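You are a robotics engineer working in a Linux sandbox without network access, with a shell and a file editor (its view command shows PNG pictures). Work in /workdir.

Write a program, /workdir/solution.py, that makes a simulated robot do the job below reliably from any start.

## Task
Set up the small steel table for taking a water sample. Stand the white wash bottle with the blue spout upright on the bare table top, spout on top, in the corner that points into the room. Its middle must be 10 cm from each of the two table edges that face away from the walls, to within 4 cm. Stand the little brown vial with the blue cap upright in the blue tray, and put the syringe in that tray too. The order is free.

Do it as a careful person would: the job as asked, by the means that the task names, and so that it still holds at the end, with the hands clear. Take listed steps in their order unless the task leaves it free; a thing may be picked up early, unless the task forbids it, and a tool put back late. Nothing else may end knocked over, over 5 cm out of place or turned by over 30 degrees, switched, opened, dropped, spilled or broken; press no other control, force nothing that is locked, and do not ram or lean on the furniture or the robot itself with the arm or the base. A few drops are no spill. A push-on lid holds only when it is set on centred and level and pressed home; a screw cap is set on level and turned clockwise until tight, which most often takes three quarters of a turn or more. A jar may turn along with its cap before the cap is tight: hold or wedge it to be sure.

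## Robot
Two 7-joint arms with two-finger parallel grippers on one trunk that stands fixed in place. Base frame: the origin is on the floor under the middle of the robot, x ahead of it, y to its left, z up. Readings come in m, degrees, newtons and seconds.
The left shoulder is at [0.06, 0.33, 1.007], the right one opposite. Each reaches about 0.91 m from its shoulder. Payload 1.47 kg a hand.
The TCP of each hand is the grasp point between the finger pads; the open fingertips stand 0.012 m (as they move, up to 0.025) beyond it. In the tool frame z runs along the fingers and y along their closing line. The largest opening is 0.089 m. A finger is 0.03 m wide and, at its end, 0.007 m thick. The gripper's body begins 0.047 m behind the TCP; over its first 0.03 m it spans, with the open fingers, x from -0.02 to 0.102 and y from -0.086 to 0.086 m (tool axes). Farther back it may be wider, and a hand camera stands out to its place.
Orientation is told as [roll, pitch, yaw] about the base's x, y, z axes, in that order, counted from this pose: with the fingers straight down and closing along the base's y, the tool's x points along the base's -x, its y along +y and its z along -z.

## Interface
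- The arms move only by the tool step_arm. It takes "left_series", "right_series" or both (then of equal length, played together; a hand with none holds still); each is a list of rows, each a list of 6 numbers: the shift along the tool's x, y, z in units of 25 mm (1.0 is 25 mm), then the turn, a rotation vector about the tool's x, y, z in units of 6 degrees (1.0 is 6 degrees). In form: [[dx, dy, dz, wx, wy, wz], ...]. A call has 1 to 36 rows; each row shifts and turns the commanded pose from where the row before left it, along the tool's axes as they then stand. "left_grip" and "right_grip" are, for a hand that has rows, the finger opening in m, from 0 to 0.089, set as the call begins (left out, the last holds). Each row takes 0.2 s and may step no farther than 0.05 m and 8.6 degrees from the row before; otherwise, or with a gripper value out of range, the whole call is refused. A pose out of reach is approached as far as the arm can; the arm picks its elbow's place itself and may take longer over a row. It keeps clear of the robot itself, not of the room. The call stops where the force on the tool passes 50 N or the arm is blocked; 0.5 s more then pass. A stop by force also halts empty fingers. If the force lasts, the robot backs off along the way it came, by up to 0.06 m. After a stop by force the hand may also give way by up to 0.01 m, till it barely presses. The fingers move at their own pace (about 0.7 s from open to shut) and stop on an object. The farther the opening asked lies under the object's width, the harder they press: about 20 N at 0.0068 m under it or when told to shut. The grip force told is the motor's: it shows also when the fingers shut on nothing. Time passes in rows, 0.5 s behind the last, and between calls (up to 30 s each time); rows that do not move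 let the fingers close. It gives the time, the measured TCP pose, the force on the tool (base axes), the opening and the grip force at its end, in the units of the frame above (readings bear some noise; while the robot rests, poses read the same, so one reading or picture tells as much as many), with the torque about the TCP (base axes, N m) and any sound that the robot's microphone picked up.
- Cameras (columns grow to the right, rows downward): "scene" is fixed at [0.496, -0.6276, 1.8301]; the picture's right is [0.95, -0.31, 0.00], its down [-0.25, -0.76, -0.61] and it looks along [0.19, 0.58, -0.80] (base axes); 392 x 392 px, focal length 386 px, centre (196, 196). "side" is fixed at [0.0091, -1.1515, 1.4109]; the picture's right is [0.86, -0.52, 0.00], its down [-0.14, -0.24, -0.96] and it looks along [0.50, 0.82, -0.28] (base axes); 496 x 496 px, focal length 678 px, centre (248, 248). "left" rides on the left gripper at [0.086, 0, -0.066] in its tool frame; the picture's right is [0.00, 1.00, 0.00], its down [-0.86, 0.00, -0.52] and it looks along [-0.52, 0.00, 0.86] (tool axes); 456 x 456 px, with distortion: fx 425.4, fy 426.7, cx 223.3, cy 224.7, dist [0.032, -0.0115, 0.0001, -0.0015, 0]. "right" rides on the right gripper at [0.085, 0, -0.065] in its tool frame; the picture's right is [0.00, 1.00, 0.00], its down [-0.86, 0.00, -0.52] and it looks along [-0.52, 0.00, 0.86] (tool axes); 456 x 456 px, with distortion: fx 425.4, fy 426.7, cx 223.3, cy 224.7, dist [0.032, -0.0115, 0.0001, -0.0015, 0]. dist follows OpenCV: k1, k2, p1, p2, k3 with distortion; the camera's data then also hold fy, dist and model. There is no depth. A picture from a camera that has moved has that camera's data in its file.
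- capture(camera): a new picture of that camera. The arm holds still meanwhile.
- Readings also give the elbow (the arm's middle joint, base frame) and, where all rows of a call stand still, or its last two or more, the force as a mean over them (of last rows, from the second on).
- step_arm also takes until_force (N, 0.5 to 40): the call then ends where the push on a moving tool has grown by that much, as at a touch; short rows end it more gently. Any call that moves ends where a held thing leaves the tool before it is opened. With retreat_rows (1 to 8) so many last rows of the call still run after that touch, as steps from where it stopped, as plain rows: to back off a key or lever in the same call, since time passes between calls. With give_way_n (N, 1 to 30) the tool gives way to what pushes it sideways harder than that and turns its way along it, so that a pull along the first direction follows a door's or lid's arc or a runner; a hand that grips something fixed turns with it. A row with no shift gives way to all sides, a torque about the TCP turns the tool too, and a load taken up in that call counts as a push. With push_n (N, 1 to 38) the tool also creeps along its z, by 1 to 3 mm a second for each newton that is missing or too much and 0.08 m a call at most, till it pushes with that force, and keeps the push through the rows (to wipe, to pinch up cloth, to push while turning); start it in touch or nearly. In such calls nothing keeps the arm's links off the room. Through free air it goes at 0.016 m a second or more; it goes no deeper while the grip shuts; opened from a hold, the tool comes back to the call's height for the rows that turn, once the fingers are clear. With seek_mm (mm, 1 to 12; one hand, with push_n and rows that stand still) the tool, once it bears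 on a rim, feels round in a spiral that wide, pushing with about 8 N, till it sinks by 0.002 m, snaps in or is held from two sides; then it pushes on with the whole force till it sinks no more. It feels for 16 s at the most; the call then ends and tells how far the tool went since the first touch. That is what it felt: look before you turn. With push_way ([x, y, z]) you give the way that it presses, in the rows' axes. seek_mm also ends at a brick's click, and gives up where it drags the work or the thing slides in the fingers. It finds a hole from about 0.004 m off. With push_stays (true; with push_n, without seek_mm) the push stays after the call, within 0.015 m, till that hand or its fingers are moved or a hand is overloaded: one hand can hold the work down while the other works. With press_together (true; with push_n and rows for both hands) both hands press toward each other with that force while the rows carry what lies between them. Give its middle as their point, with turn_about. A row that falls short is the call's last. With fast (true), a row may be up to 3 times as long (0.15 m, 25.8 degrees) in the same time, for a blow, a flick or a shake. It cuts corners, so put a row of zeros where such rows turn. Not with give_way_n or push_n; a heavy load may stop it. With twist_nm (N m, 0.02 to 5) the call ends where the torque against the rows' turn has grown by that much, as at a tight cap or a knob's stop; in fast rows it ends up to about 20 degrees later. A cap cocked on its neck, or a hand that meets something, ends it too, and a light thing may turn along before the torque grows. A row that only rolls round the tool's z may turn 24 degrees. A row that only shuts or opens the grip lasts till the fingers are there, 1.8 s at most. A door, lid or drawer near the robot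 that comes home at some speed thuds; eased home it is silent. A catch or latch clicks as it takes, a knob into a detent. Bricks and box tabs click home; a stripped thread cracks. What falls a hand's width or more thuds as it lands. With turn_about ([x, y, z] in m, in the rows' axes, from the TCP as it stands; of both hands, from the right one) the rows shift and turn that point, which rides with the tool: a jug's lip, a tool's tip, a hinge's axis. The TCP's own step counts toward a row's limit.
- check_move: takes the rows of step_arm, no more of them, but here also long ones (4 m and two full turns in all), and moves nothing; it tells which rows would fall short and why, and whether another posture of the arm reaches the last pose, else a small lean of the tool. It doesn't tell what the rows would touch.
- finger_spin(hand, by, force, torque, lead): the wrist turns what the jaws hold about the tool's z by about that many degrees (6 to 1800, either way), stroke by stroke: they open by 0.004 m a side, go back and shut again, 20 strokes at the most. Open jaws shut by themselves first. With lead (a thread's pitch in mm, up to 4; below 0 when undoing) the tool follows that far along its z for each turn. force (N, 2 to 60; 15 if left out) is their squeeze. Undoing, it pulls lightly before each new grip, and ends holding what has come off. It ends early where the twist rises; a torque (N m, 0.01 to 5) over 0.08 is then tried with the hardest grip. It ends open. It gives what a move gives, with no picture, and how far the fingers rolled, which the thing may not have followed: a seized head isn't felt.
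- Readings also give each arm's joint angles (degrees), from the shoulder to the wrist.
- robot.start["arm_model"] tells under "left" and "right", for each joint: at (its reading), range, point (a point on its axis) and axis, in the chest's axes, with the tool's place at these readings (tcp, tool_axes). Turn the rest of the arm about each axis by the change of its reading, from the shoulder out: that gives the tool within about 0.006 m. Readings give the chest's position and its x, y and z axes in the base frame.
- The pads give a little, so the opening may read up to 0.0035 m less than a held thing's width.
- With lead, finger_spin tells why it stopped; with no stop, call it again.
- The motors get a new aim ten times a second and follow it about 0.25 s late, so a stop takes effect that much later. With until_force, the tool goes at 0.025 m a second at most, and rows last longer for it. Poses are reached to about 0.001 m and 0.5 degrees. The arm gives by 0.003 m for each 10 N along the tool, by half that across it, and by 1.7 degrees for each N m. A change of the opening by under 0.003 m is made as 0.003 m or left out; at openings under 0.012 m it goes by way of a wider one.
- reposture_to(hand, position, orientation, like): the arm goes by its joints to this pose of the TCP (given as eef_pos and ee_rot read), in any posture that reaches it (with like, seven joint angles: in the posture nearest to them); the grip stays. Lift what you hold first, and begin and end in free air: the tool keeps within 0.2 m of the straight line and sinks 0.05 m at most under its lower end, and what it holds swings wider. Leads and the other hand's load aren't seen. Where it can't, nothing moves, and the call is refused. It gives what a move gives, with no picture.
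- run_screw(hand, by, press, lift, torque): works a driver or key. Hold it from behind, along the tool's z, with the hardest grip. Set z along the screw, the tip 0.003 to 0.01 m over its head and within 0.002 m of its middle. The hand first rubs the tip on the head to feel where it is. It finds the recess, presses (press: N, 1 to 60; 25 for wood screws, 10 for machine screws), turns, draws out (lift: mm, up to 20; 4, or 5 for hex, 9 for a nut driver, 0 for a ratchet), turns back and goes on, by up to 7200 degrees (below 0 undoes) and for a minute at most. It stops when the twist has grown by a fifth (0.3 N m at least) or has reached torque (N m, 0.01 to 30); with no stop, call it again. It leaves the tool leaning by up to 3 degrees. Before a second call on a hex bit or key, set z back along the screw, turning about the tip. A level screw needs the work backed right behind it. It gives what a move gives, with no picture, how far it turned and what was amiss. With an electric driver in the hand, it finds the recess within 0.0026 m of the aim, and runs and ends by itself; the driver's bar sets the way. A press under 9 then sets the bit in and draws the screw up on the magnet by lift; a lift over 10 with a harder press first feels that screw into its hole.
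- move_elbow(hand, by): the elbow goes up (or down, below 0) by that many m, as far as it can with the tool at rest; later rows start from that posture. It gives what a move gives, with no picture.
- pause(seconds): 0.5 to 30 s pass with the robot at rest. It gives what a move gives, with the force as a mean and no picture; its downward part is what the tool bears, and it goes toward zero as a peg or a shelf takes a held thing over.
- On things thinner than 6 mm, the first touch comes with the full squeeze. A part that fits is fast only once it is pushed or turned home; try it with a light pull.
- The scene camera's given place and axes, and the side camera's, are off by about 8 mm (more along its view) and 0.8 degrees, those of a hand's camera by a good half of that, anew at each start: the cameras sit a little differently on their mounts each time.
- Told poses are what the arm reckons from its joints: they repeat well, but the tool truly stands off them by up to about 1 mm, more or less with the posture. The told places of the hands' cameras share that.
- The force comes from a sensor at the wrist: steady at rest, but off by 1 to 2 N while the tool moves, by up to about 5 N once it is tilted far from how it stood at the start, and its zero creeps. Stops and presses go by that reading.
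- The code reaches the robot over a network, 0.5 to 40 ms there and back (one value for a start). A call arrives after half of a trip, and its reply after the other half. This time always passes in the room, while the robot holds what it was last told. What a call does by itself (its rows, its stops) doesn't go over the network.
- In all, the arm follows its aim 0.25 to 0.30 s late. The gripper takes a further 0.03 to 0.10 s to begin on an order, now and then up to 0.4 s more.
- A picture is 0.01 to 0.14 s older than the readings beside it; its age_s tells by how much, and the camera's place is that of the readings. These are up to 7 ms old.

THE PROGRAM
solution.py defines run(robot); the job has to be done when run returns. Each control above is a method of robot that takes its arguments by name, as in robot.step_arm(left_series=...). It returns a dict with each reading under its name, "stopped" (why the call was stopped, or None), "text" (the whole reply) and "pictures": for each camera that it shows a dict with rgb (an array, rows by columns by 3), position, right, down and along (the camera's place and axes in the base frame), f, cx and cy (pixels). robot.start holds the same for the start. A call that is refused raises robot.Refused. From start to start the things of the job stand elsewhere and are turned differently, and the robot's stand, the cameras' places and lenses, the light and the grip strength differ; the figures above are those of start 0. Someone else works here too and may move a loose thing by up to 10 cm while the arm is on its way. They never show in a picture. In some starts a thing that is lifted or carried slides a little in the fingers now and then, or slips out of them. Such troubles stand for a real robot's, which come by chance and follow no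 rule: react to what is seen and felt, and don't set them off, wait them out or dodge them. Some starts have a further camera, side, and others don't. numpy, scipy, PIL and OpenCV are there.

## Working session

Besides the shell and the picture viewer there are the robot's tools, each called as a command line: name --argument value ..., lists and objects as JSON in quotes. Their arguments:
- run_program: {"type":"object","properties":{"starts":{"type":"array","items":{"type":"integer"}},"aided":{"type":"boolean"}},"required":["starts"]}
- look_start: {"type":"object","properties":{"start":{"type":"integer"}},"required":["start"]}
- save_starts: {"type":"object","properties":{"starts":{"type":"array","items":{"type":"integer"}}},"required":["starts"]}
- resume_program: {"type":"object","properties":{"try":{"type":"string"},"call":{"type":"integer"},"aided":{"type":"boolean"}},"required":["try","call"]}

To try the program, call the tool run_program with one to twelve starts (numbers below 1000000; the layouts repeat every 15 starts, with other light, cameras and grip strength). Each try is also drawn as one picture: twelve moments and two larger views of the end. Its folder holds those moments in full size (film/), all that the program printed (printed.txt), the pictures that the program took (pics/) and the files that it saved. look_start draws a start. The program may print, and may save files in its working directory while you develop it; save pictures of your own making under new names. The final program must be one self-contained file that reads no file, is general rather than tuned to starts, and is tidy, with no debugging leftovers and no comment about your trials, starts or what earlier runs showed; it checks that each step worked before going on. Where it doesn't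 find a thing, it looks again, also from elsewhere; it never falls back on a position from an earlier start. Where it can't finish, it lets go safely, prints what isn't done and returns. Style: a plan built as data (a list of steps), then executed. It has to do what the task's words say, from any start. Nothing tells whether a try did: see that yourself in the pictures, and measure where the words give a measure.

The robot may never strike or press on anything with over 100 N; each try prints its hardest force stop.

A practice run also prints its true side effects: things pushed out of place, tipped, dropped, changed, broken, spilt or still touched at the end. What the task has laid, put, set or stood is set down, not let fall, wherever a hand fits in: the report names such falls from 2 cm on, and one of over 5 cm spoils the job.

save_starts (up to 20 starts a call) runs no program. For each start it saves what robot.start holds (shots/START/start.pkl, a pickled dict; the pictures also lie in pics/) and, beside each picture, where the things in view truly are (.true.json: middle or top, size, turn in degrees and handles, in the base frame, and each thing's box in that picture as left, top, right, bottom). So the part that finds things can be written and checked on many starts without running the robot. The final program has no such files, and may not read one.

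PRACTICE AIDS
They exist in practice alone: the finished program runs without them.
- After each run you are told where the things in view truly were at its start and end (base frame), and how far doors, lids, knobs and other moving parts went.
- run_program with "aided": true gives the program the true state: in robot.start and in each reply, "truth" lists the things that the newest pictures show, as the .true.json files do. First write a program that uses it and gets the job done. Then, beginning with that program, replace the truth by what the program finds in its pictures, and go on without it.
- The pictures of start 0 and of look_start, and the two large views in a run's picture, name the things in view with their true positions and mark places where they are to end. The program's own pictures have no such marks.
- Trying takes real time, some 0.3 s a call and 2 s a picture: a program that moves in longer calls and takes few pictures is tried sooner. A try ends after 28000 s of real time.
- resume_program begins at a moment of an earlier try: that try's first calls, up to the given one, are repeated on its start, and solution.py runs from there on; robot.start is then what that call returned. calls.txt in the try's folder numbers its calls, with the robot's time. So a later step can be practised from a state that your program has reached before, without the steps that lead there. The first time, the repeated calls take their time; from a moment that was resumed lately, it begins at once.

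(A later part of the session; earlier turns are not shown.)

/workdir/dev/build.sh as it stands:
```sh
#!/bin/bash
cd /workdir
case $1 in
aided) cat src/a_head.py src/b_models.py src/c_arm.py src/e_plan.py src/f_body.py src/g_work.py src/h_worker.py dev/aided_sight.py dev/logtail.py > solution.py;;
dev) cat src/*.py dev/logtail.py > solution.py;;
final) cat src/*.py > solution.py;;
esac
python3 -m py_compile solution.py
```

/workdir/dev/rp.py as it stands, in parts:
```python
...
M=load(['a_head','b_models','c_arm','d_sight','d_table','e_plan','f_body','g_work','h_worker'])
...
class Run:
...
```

View /workdir/runs/025_start130/film.png

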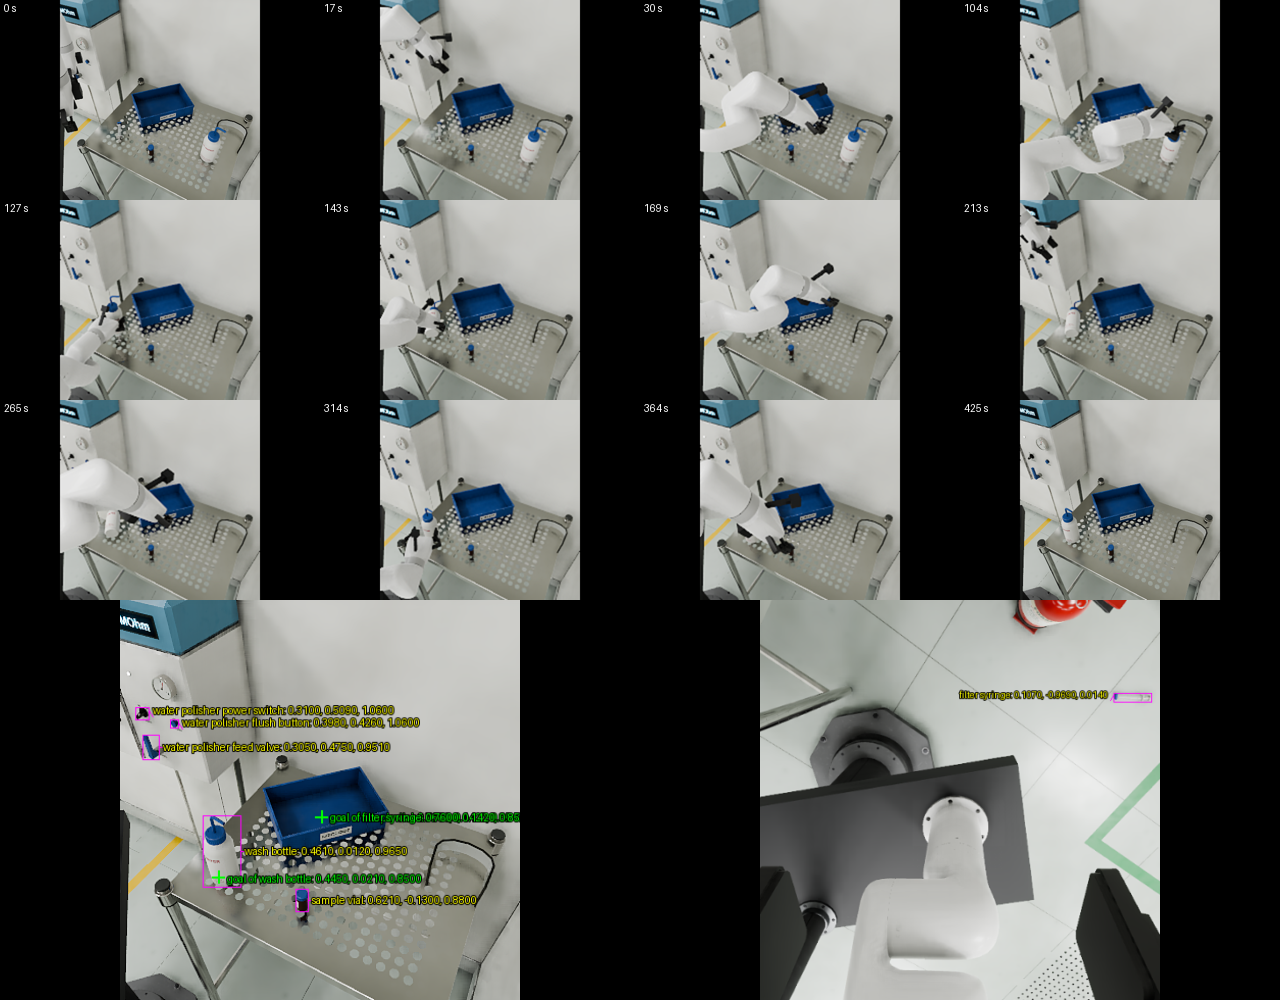

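```bash
cd /workdir; awk 'length>120{print FILENAME":"FNR": "length}' src/*.py; dev/build.sh dev
```

```text
(no output)
```

run_program --starts '[150,151,152,153,154,155,156,157,158,159,160,162]' --aided false

```text
start 150: the program ran to its end; ended at 320 s after 181 calls; force stops 0; side effects: none; picture: runs/026_start150/film.png
truly, at the start (base frame, m): sample vial middle [0.616, -0.151, 0.88], turned 45.0 degrees; blue parts tray top [0.816, -0.033, 0.854], turned 48.0 degrees; filter syringe middle [0.575, 0.06, 0.861], turned 74.0 degrees; wash bottle middle [0.645, -0.225, 0.965], turned -37.0 degrees; service table top [0.785, -0.064, 0.85], turned 135.0 degrees
truly, at the end (base frame, m): sample vial middle [0.791, -0.035, 0.884], turned 29.0 degrees; blue parts tray top [0.816, -0.033, 0.854], turned 48.0 degrees; filter syringe middle [0.791, -0.09, 0.865], turned 0.0 degrees; wash bottle middle [0.497, -0.005, 0.965], turned -40.0 degrees; service table top [0.785, -0.064, 0.85], turned 135.0 degrees; water polisher flush button middle [0.433, 0.391, 1.06], slid to -0.0 (shut 0.0, open 0.003)
truly, parts that move: water polisher flush button slides from 0 (shut) to 3 (open) mm: -0 at the start, -0 to -0 on the way, -0 at the end
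sr vl Trying anew: the vial can't be taken and carried like that.
bl vr The table is set up.
real 1170

start 151: the program ran to its end; ended at 464 s after 216 calls; force stops 0; side effects: none; picture: runs/026_start151/film.png
truly, at the start (base frame, m): sample vial middle [0.525, 0.15, 0.88], turned 27.0 degrees; blue parts tray top [0.894, 0.118, 0.854], turned 32.0 degrees; filter syringe middle [0.735, 0.286, 0.861], turned 142.0 degrees; wash bottle middle [0.867, -0.333, 0.965], turned 102.0 degrees; service table top [0.785, 0.007, 0.85], turned 135.0 degrees; water polisher flush button middle [0.433, 0.462, 1.06], slid to -0.0 (shut 0.0, open 0.003); water polisher feed valve middle [0.341, 0.51, 0.951], turned to 90.0 degrees (shut 0.0, open 90.0)
truly, at the end (base frame, m): sample vial middle [0.818, 0.129, 0.884], turned 131.0 degrees; blue parts tray top [0.894, 0.118, 0.854], turned 32.0 degrees; filter syringe middle [0.828, 0.059, 0.865], turned 167.0 degrees; wash bottle middle [0.48, 0.059, 0.965], turned 144.0 degrees; service table top [0.785, 0.007, 0.85], turned 135.0 degrees; water polisher flush button middle [0.433, 0.462, 1.06], slid to -0.0 (shut 0.0, open 0.003); water polisher feed valve middle [0.341, 0.51, 0.951], turned to 90.0 degrees (shut 0.0, open 90.0)
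truly, parts that move: water polisher flush button slides from 0 (shut) to 3 (open) mm: -0 at the start, -0 to -0 on the way, -0 at the end; water polisher feed valve turns from 0 (shut) to 90 (open) degrees: 90 at the start, 90 to 90 on the way, 90 at the end; water polisher power switch turns from 0 (shut) to 90 (open) degrees: 90 at the start, 90 to 90 on the way, 90 at the end
br Trying anew: the bottle slid down in the fingers.
br sl sl vl The table is set up.
real 1726

start 152: the program ran to its end; ended at 246 s after 135 calls; force stops 0; side effects: none; picture: runs/026_start152/film.png
truly, at the start (base frame, m): sample vial middle [0.49, -0.105, 0.88], turned 97.0 degrees; blue parts tray top [0.788, 0.009, 0.854], turned 23.0 degrees; filter syringe middle [0.627, 0.159, 0.861], turned 57.0 degrees; wash bottle middle [0.7, -0.23, 0.965], turned -42.0 degrees; service table top [0.75, -0.028, 0.85], turned 135.0 degrees; water polisher power switch middle [0.31, 0.509, 1.06], turned to 90.0 degrees (shut 0.0, open 90.0)
truly, at the end (base frame, m): sample vial middle [0.796, -0.003, 0.884], turned 113.0 degrees; blue parts tray top [0.788, 0.009, 0.854], turned 23.0 degrees; filter syringe middle [0.747, 0.012, 0.865], turned 60.0 degrees; wash bottle middle [0.45, 0.017, 0.965], turned -1.0 degrees; service table top [0.75, -0.028, 0.85], turned 135.0 degrees; water polisher power switch middle [0.31, 0.509, 1.06], turned to 90.0 degrees (shut 0.0, open 90.0)
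truly, parts that move: water polisher power switch turns from 0 (shut) to 90 (open) degrees: 90 at the start, 90 to 90 on the way, 90 at the end
sr vl br The table is set up.
real 1015

start 153: the program ran to its end; ended at 250 s after 140 calls; force stops 0; side effects: none; picture: runs/026_start153/film.png
truly, at the start (base frame, m): sample vial middle [0.705, -0.166, 0.88], turned 151.0 degrees; blue parts tray top [0.817, 0.099, 0.854], turned -37.0 degrees; filter syringe middle [0.464, -0.05, 0.861], turned -60.0 degrees; wash bottle middle [0.632, -0.251, 0.965], turned 167.0 degrees; service table top [0.75, -0.028, 0.85], turned 135.0 degrees; water polisher power switch middle [0.31, 0.509, 1.06], turned to 90.0 degrees (shut 0.0, open 90.0); water polisher feed valve middle [0.305, 0.475, 0.951], turned to 90.0 degrees (shut 0.0, open 90.0)
truly, at the end (base frame, m): sample vial middle [0.851, 0.073, 0.884], turned -179.0 degrees; blue parts tray top [0.817, 0.099, 0.854], turned -37.0 degrees; filter syringe middle [0.785, 0.12, 0.865], turned 15.0 degrees; wash bottle middle [0.444, 0.02, 0.965], turned -156.0 degrees; service table top [0.75, -0.028, 0.85], turned 135.0 degrees; water polisher power switch middle [0.31, 0.509, 1.06], turned to 90.0 degrees (shut 0.0, open 90.0); water polisher feed valve middle [0.305, 0.475, 0.951], turned to 90.0 degrees (shut 0.0, open 90.0)
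truly, parts that move: water polisher power switch turns from 0 (shut) to 90 (open) degrees: 90 at the start, 90 to 90 on the way, 90 at the end; water polisher feed valve turns from 0 (shut) to 90 (open) degrees: 90 at the start, 90 to 90 on the way, 90 at the end
sl vl br The table is set up.
real 997

start 154: the program ran to its end; ended at 353 s after 196 calls; force stops 0; side effects: none; picture: runs/026_start154/film.png
truly, at the start (base frame, m): sample vial middle [0.504, 0.063, 0.88], turned 113.0 degrees; blue parts tray top [0.811, 0.036, 0.854], turned 45.0 degrees; filter syringe middle [0.545, -0.025, 0.861], turned 50.0 degrees; wash bottle middle [0.831, -0.396, 0.965], turned -60.0 degrees; service table top [0.75, -0.099, 0.85], turned 135.0 degrees; water polisher flush button middle [0.398, 0.355, 1.06], slid to -0.0 (shut 0.0, open 0.003); water polisher power switch middle [0.31, 0.438, 1.06], turned to 90.0 degrees (shut 0.0, open 90.0); water polisher feed valve middle [0.305, 0.404, 0.951], turned to 90.0 degrees (shut 0.0, open 90.0)
truly, at the end (base frame, m): sample vial middle [0.764, -0.059, 0.884], turned 98.0 degrees; blue parts tray top [0.811, 0.036, 0.854], turned 45.0 degrees; filter syringe middle [0.767, -0.006, 0.865], turned 15.0 degrees; wash bottle middle [0.451, -0.052, 0.965], turned -49.0 degrees; service table top [0.75, -0.099, 0.85], turned 135.0 degrees; water polisher flush button middle [0.398, 0.355, 1.06], slid to -0.0 (shut 0.0, open 0.003); water polisher power switch middle [0.31, 0.438, 1.06], turned to 90.0 degrees (shut 0.0, open 90.0); water polisher feed valve middle [0.305, 0.404, 0.951], turned to 90.0 degrees (shut 0.0, open 90.0)
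truly, parts that move: water polisher flush button slides from 0 (shut) to 3 (open) mm: -0 at the start, -0 to -0 on the way, -0 at the end; water polisher power switch turns from 0 (shut) to 90 (open) degrees: 90 at the start, 90 to 90 on the way, 90 at the end; water polisher feed valve turns from 0 (shut) to 90 (open) degrees: 90 at the start, 90 to 90 on the way, 90 at the end
sr vr br Trying anew: the bottle slid down in the fingers.
br The table is set up.
real 1285

start 155: the program ran to its end; ended at 279 s after 144 calls; force stops 0; side effects: none; picture: runs/026_start155/film.png
truly, at the start (base frame, m): sample vial middle [0.606, 0.054, 0.88], turned -56.0 degrees; blue parts tray top [0.846, 0.151, 0.854], turned 58.0 degrees; filter syringe middle [0.672, 0.291, 0.861], turned -63.0 degrees; wash bottle middle [0.839, -0.339, 0.965], turned -106.0 degrees; service table top [0.785, 0.007, 0.85], turned 135.0 degrees; water polisher power switch middle [0.346, 0.544, 1.06], turned to 90.0 degrees (shut 0.0, open 90.0); water polisher feed valve middle [0.341, 0.51, 0.951], turned to 90.0 degrees (shut 0.0, open 90.0)
truly, at the end (base frame, m): sample vial middle [0.841, 0.179, 0.884], turned -41.0 degrees; blue parts tray top [0.846, 0.151, 0.854], turned 58.0 degrees; filter syringe middle [0.84, 0.107, 0.865], turned -165.0 degrees; wash bottle middle [0.485, 0.052, 0.965], turned -57.0 degrees; service table top [0.785, 0.007, 0.85], turned 135.0 degrees; water polisher feed valve middle [0.341, 0.51, 0.951], turned to 90.0 degrees (shut 0.0, open 90.0)
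truly, parts that move: water polisher power switch turns from 0 (shut) to 90 (open) degrees: 90 at the start, 90 to 90 on the way, 90 at the end; water polisher feed valve turns from 0 (shut) to 90 (open) degrees: 90 at the start, 90 to 90 on the way, 90 at the end
sl vl br The table is set up.
real 1098

start 156: the program ran to its end; ended at 276 s after 147 calls; force stops 0; side effects: none; picture: runs/026_start156/film.png
truly, at the start (base frame, m): sample vial middle [0.494, 0.146, 0.88], turned 31.0 degrees; blue parts tray top [0.793, 0.028, 0.854], turned -37.0 degrees; filter syringe middle [0.528, 0.078, 0.861], turned -160.0 degrees; wash bottle middle [0.803, -0.296, 0.965], turned -21.0 degrees; service table top [0.75, -0.028, 0.85], turned 135.0 degrees; water polisher flush button middle [0.398, 0.426, 1.06], slid to -0.0 (shut 0.0, open 0.003); water polisher power switch middle [0.31, 0.509, 1.06], turned to 90.0 degrees (shut 0.0, open 90.0); water polisher feed valve middle [0.305, 0.475, 0.951], turned to 90.0 degrees (shut 0.0, open 90.0)
truly, at the end (base frame, m): sample vial middle [0.732, 0.102, 0.884], turned 31.0 degrees; blue parts tray top [0.793, 0.028, 0.854], turned -37.0 degrees; filter syringe middle [0.783, 0.042, 0.865], turned 0.0 degrees; wash bottle middle [0.452, 0.02, 0.965], turned 9.0 degrees; service table top [0.75, -0.028, 0.85], turned 135.0 degrees; water polisher flush button middle [0.398, 0.426, 1.06], slid to -0.0 (shut 0.0, open 0.003); water polisher power switch middle [0.31, 0.509, 1.06], turned to 90.0 degrees (shut 0.0, open 90.0); water polisher feed valve middle [0.305, 0.475, 0.951], turned to 90.0 degrees (shut 0.0, open 90.0)
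truly, parts that move: water polisher flush button slides from 0 (shut) to 3 (open) mm: -0 at the start, -0 to -0 on the way, -0 at the end; water polisher power switch turns from 0 (shut) to 90 (open) degrees: 90 at the start, 90 to 90 on the way, 90 at the end; water polisher feed valve turns from 0 (shut) to 90 (open) degrees: 90 at the start, 90 to 90 on the way, 90 at the end
sl vl br The table is set up.
real 1097

start 157: the program ran to its end; ended at 310 s after 150 calls; force stops 0; side effects: none; picture: runs/026_start157/film.png
truly, at the start (base frame, m): sample vial middle [0.553, -0.191, 0.88], turned -94.0 degrees; blue parts tray top [0.669, -0.02, 0.854], turned -137.0 degrees; filter syringe middle [0.551, 0.179, 0.861], turned 122.0 degrees; wash bottle middle [0.841, -0.172, 0.965], turned -84.0 degrees; service table top [0.75, -0.028, 0.85], turned 135.0 degrees; water polisher flush button middle [0.398, 0.426, 1.06], slid to -0.0 (shut 0.0, open 0.003); water polisher power switch middle [0.31, 0.509, 1.06], turned to 90.0 degrees (shut 0.0, open 90.0); water polisher feed valve middle [0.305, 0.475, 0.951], turned to 90.0 degrees (shut 0.0, open 90.0); parts tray middle [0.669, -0.02, 0.885], turned -137.0 degrees
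truly, at the end (base frame, m): sample vial middle [0.718, 0.025, 0.884], turned -93.0 degrees; blue parts tray top [0.669, -0.02, 0.854], turned -137.0 degrees; filter syringe middle [0.645, -0.043, 0.865], turned 150.0 degrees; wash bottle middle [0.449, 0.019, 0.965], turned -56.0 degrees; service table top [0.75, -0.028, 0.85], turned 135.0 degrees; water polisher flush button middle [0.398, 0.426, 1.06], slid to -0.0 (shut 0.0, open 0.003); water polisher power switch middle [0.31, 0.509, 1.06], turned to 90.0 degrees (shut 0.0, open 90.0); water polisher feed valve middle [0.305, 0.475, 0.951], turned to 90.0 degrees (shut 0.0, open 90.0)
truly, parts that move: water polisher flush button slides from 0 (shut) to 3 (open) mm: -0 at the start, -0 to -0 on the way, -0 at the end; water polisher power switch turns from 0 (shut) to 90 (open) degrees: 90 at the start, 90 to 90 on the way, 90 at the end; water polisher feed valve turns from 0 (shut) to 90 (open) degrees: 90 at the start, 90 to 90 on the way, 90 at the end
sl vr br The table is set up.
real 1185

start 158: the program ran to its end; ended at 548 s after 284 calls; force stops 0; side effects: none; picture: runs/026_start158/film.png
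truly, at the start (base frame, m): sample vial middle [0.552, -0.139, 0.88], turned -139.0 degrees; blue parts tray top [0.817, 0.076, 0.854], turned 42.0 degrees; filter syringe middle [0.436, -0.089, 0.861], turned 167.0 degrees; wash bottle middle [0.845, -0.431, 0.965], turned 137.0 degrees; service table top [0.75, -0.099, 0.85], turned 135.0 degrees; water polisher flush button middle [0.398, 0.355, 1.06], slid to -0.0 (shut 0.0, open 0.003); water polisher power switch middle [0.31, 0.438, 1.06], turned to 90.0 degrees (shut 0.0, open 90.0); water polisher feed valve middle [0.305, 0.404, 0.951], turned to 90.0 degrees (shut 0.0, open 90.0)
truly, at the end (base frame, m): sample vial middle [0.771, 0.01, 0.884], turned 115.0 degrees; blue parts tray top [0.817, 0.076, 0.854], turned 42.0 degrees; filter syringe middle [0.776, 0.061, 0.868], turned 165.0 degrees; wash bottle middle [0.443, -0.045, 0.965], turned 165.0 degrees; service table top [0.75, -0.099, 0.85], turned 135.0 degrees; water polisher flush button middle [0.398, 0.355, 1.06], slid to -0.0 (shut 0.0, open 0.003); water polisher power switch middle [0.31, 0.438, 1.06], turned to 90.0 degrees (shut 0.0, open 90.0); water polisher feed valve middle [0.305, 0.404, 0.951], turned to 90.0 degrees (shut 0.0, open 90.0)
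truly, parts that move: water polisher flush button slides from 0 (shut) to 3 (open) mm: -0 at the start, -0 to -0 on the way, -0 at the end; water polisher power switch turns from 0 (shut) to 90 (open) degrees: 90 at the start, 90 to 90 on the way, 90 at the end; water polisher feed valve turns from 0 (shut) to 90 (open) degrees: 90 at the start, 90 to 90 on the way, 90 at the end
sl Trying anew: the syringe can't be taken and carried like that.
sl Trying anew: the syringe isn't where it should be.
sl Trying anew: the left hand didn't get there: stopped in row 6 (left hand): the held thing left the tool; the commanded pose is now the measured one.
br sl vr The table is set up.
real 1775

start 159: the program ran to its end; ended at 448 s after 269 calls; force stops 0; side effects: none; picture: runs/026_start159/film.png
truly, at the start (base frame, m): sample vial middle [0.347, -0.256, 0.88], turned 80.0 degrees; blue parts tray top [0.555, -0.486, 0.854], turned 99.0 degrees; filter syringe middle [0.75, -0.277, 0.861], turned 130.0 degrees; wash bottle middle [0.27, -0.508, 0.965], turned 172.0 degrees; service table top [0.51, -0.55, 0.85], turned 90.0 degrees; water polisher flush button middle [0.583, 0.02, 1.06], slid to -0.0 (shut 0.0, open 0.003); water polisher power switch middle [0.579, 0.14, 1.06], turned to 90.0 degrees (shut 0.0, open 90.0); parts tray middle [0.555, -0.486, 0.885], turned 99.0 degrees; water polisher feed valve middle [0.552, 0.12, 0.951], turned to 90.0 degrees (shut 0.0, open 90.0)
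truly, at the end (base frame, m): sample vial middle [0.544, -0.547, 0.884], turned 35.0 degrees; blue parts tray top [0.555, -0.486, 0.854], turned 99.0 degrees; filter syringe middle [0.552, -0.465, 0.865], turned 165.0 degrees; wash bottle middle [0.327, -0.302, 0.965], turned -142.0 degrees; service table top [0.51, -0.55, 0.85], turned 90.0 degrees
truly, parts that move: water polisher flush button slides from 0 (shut) to 3 (open) mm: -0 at the start, -0 to -0 on the way, -0 at the end; water polisher power switch turns from 0 (shut) to 90 (open) degrees: 90 at the start, 90 to 90 on the way, 90 at the end; water polisher feed valve turns from 0 (shut) to 90 (open) degrees: 90 at the start, 90 to 90 on the way, 90 at the end; water polisher door turns from 0 (shut) to 110 (open) degrees: 0 at the start, 0 to 0 on the way, 0 at the end
Trying anew: the right hand didn't get there: the arm took another posture.
Trying anew: the right hand didn't get there: the arm took another posture.
Trying anew: the right hand didn't get there: the arm took another posture.
Trying anew: the right hand didn't get there: the arm took another posture.
Trying anew: the right hand didn't get there: the arm took another posture.
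Trying anew: the right hand didn't get there: the arm took another posture.
Trying anew: the right hand didn't get there: the arm took another posture.
sr vr br The table is set up.
real 1236

start 160: the program ran to its end; ended at 267 s after 142 calls; force stops 0; side effects: none; picture: runs/026_start160/film.png
truly, at the start (base frame, m): sample vial middle [0.621, -0.13, 0.88], turned -116.0 degrees; blue parts tray top [0.76, 0.142, 0.854], turned -178.0 degrees; filter syringe middle [0.495, 0.036, 0.861], turned -99.0 degrees; wash bottle middle [0.877, -0.226, 0.965], turned -56.0 degrees; service table top [0.75, -0.028, 0.85], turned 135.0 degrees; water polisher flush button middle [0.398, 0.426, 1.06], slid to -0.0 (shut 0.0, open 0.003); water polisher power switch middle [0.31, 0.509, 1.06], turned to 90.0 degrees (shut 0.0, open 90.0); water polisher feed valve middle [0.305, 0.475, 0.951], turned to 90.0 degrees (shut 0.0, open 90.0)
truly, at the end (base frame, m): sample vial middle [0.824, 0.145, 0.884], turned -56.0 degrees; blue parts tray top [0.76, 0.142, 0.854], turned -178.0 degrees; filter syringe middle [0.725, 0.145, 0.865], turned 45.0 degrees; wash bottle middle [0.453, 0.021, 0.965], turned -16.0 degrees; service table top [0.75, -0.028, 0.85], turned 135.0 degrees; water polisher flush button middle [0.398, 0.426, 1.06], slid to -0.0 (shut 0.0, open 0.003); water polisher power switch middle [0.31, 0.509, 1.06], turned to 90.0 degrees (shut 0.0, open 90.0); water polisher feed valve middle [0.305, 0.475, 0.951], turned to 90.0 degrees (shut 0.0, open 90.0)
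truly, parts that move: water polisher flush button slides from 0 (shut) to 3 (open) mm: -0 at the start, -0 to -0 on the way, -0 at the end; water polisher power switch turns from 0 (shut) to 90 (open) degrees: 90 at the start, 90 to 90 on the way, 90 at the end; water polisher feed valve turns from 0 (shut) to 90 (open) degrees: 90 at the start, 90 to 90 on the way, 90 at the end
sl vl br The table is set up.
real 1033

start 162: the program ran to its end; ended at 379 s after 181 calls; force stops 0; side effects: none; picture: runs/026_start162/film.png
truly, at the start (base frame, m): sample vial middle [0.529, 0.165, 0.88], turned 1.0 degrees; blue parts tray top [0.827, 0.115, 0.854], turned 45.0 degrees; filter syringe middle [0.749, 0.369, 0.861], turned 139.0 degrees; wash bottle middle [0.882, -0.21, 0.965], turned -177.0 degrees; service table top [0.785, 0.007, 0.85], turned 135.0 degrees; water polisher flush button middle [0.433, 0.462, 1.06], slid to -0.0 (shut 0.0, open 0.003)
truly, at the end (base frame, m): sample vial middle [0.846, 0.155, 0.884], turned 46.0 degrees; blue parts tray top [0.827, 0.115, 0.854], turned 45.0 degrees; filter syringe middle [0.802, 0.089, 0.865], turned 105.0 degrees; wash bottle middle [0.48, 0.054, 0.965], turned -146.0 degrees; service table top [0.785, 0.007, 0.85], turned 135.0 degrees; water polisher flush button middle [0.433, 0.462, 1.06], slid to -0.0 (shut 0.0, open 0.003); water polisher power switch middle [0.346, 0.544, 1.06], turned to 90.0 degrees (shut 0.0, open 90.0); water polisher feed valve middle [0.341, 0.51, 0.951], turned to 90.0 degrees (shut 0.0, open 90.0)
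truly, parts that move: water polisher flush button slides from 0 (shut) to 3 (open) mm: -0 at the start, -0 to -0 on the way, -0 at the end; water polisher power switch turns from 0 (shut) to 90 (open) degrees: 90 at the start, 90 to 90 on the way, 90 at the end; water polisher feed valve turns from 0 (shut) to 90 (open) degrees: 90 at the start, 90 to 90 on the way, 90 at the end
br sl Trying anew: the syringe isn't where it should be.
sl vl The table is set up.
real 1472
```

```bash
cd /workdir; cd dev; cat > dbg.py <<'E'
from rp import *
R=Run('026_start159'); prev={h:R.start[h+'_joint angles'] for h in M.HANDS}; n=0
for i,(k,kw,o) in enumerate(R.L[:60]):
    if k=='capture': print(i,'capture'); continue
    if k in('reposture_to','refused'):
        h=kw['hand']; q=np.array(o[h+'_joint angles']); d=np.abs(q-kw['like']).max()
        if h=='right': print(i,k[:4],np.round(prev[h]).astype(int),'like',np.round(kw['like']).astype(int),'->',q.round().astype(int) if d>8 else 'ok',np.round(kw['position'],2))
    if i: prev={h:o[h+'_joint angles'] for h in M.HANDS}
E
OMP_NUM_THREADS=1 python3 dbg.py | head -40; grep -c REFUSED ../runs/026_*/debug.txt | grep -v ":0"
```

```text
4 repo [-83 -21  41  92  14 104 140] like [-86 -23  21  88   7 107  70] -> ok [ 0.25 -0.61  1.26]
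5 repo [-86 -22  20  88   7 107  70] like [-90 -24   0  84   0 111   0] -> ok [ 0.06 -0.63  1.31]
7 repo [-90 -24   0  84   0 111   0] like [-63 -34   0  98   0 100   0] -> ok [ 0.19 -0.59  1.29]
8 repo [-62 -34   0  98  -1 100   1] like [-36 -45   0 112   0  89   0] -> ok [ 0.29 -0.5   1.26]
9 repo [-37 -44   0 112   1  89   0] like [ -9 -55   0 126   0  78   0] -> ok [ 0.34 -0.37  1.23]
10 capture
11 repo [ -9 -55   0 126   0  78   0] like [ -7 -30   0 109   0  70   0] -> ok [ 0.47 -0.38  1.25]
12 repo [ -8 -30   1 109   0  70   0] like [-5 -8  0 94  0 62  0] -> ok [ 0.6  -0.38  1.23]
13 capture
14 repo [-7 -8  1 94  0 62  0] like [ -6 -40   1 123   0  57   0] -> ok [ 0.46 -0.37  1.25]
15 repo [ -7 -40   1 123   1  57   0] like [ -6 -73   0 151   0  51   0] -> [ -65  -50   12  126 -132  -68  128] [ 0.35 -0.36  1.19]
16 repo [ -65  -50   12  126 -132  -68  128] like [ -69  -46   10  120 -111  -41  109] -> ok [ 0.42 -0.46  1.35]
17 repo [ -69  -46   10  120 -111  -41  108] like [-72 -42   9 113 -91 -14  89] -> ok [ 0.37 -0.58  1.49]
18 repo [-72 -42   8 113 -92 -13  90] like [-76 -38   7 107 -73  11  71] -> ok [ 0.25 -0.68  1.56]
19 repo [-76 -38   7 107 -73  12  71] like [-79 -35   5 101 -55  36  53] -> ok [ 0.12 -0.73  1.54]
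20 repo [-79 -35   5 102 -55  36  54] like [-83 -31   3  96 -37  61  36] -> ok [ 0.04 -0.74  1.46]
21 repo [-82 -31   3  96 -37  61  36] like [-86 -28   2  90 -18  86  18] -> ok [ 0.02 -0.7   1.37]
22 repo [-84 -28   0  90 -19  86  19] like [-90 -24   0  84   0 111   0] -> ok [ 0.06 -0.63  1.31]
24 repo [-90 -24   0  84   0 111   0] like [-63 -34   0  98   0 100   0] -> ok [ 0.19 -0.59  1.29]
25 repo [-62 -35   0  98   0 100   1] like [-36 -45   0 112   0  89   0] -> ok [ 0.29 -0.5   1.26]
26 repo [-37 -44   1 112   0  89  -1] like [ -9 -55   0 126   0  78   0] -> ok [ 0.34 -0.37  1.23]
27 capture
28 repo [ -9 -54   0 126   0  78   0] like [ -7 -30   0 109   0  70   0] -> ok [ 0.47 -0.38  1.25]
29 repo [ -8 -30   1 109   0  70   0] like [-5 -8  0 94  0 62  0] -> ok [ 0.6  -0.38  1.23]
30 capture
31 repo [-7 -8  2 94  0 63  0] like [ -7 -42   1 124   0  57   0] -> ok [ 0.45 -0.37  1.25]
32 repo [ -7 -42   1 124   0  57   0] like [ -6 -73   0 151   0  51   0] -> [ -66  -50   13  126 -131  -69  129] [ 0.35 -0.36  1.19]
33 repo [ -66  -50   13  126 -131  -69  129] like [ -69  -46   11  119 -111  -41  109] -> ok [ 0.42 -0.46  1.35]
34 repo [ -70  -46   11  119 -112  -42  109] like [-73 -42   9 113 -91 -14  89] -> ok [ 0.37 -0.58  1.49]
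35 repo [-74 -42   9 112 -95 -15  94] like [-76 -38   7 107 -73  11  71] -> ok [ 0.25 -0.67  1.56]
36 repo [-76 -38   7 107 -74  12  72] like [-80 -35   5 101 -55  36  54] -> ok [ 0.12 -0.73  1.54]
37 repo [-79 -35   5 101 -56  36  54] like [-83 -31   4  95 -37  61  36] -> ok [ 0.04 -0.74  1.46]
38 repo [-84 -32   4  96 -36  60  35] like [-87 -28   2  90 -18  86  18] -> ok [ 0.02 -0.7   1.37]
39 repo [-84 -28   1  89 -20  86  19] like [-90 -24   0  84   0 111   0] -> ok [ 0.06 -0.63  1.31]
41 repo [-90 -24   0  84   0 110   0] like [-63 -34   0  98   0 100   0] -> ok [ 0.19 -0.59  1.29]
42 repo [-62 -34   0  98   0 100   0] like [-36 -45   0 112   0  89   0] -> ok [ 0.29 -0.5   1.26]
43 repo [-37 -45   1 112   0  89   0] like [ -9 -55   0 126   0  78   0] -> ok [ 0.34 -0.37  1.23]
44 capture
45 repo [ -9 -55   0 126   0  78   0] like [ -7 -30   0 109   0  70   0] -> ok [ 0.47 -0.38  1.25]
46 repo [ -8 -30   0 109   0  70   0] like [-5 -8  0 94  0 62  0] -> ok [ 0.6  -0.38  1.23]
../runs/026_start159/debug.txt:1
```

```bash
cd /workdir && wc -l src/* && cat dev/build.sh dev/lg.sh
```

```text
  185 src/a_head.py
  146 src/b_models.py
  157 src/c_arm.py
  242 src/d_sight.py
  182 src/d_table.py
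  394 src/e_plan.py
  113 src/f_body.py
   86 src/g_work.py
  246 src/h_worker.py
 1751 total
#!/bin/bash
cd /workdir
case $1 in
aided) cat src/a_head.py src/b_models.py src/c_arm.py src/e_plan.py src/f_body.py src/g_work.py src/h_worker.py dev/aided_sight.py dev/logtail.py > solution.py;;
dev) cat src/*.py dev/logtail.py > solution.py;;
final) cat src/*.py > solution.py;;
esac
python3 -m py_compile solution.py
#!/bin/bash
# lg.sh RUN [from] [to] : compact debug log
grep -v -E "'(left|right)_grip': 0.089|^    #[0-9]+ capture" /workdir/runs/$1/debug.txt | sed -e 's/stopped in row/STOP/; s/the force on the tool changed by as much.*/touch/; s/the commanded pose.*//; s/(left hand)//; s/(right hand)//; s/^ *//' | cut -c1-170 | sed -n "${2:-1},${3:-999}p"
```

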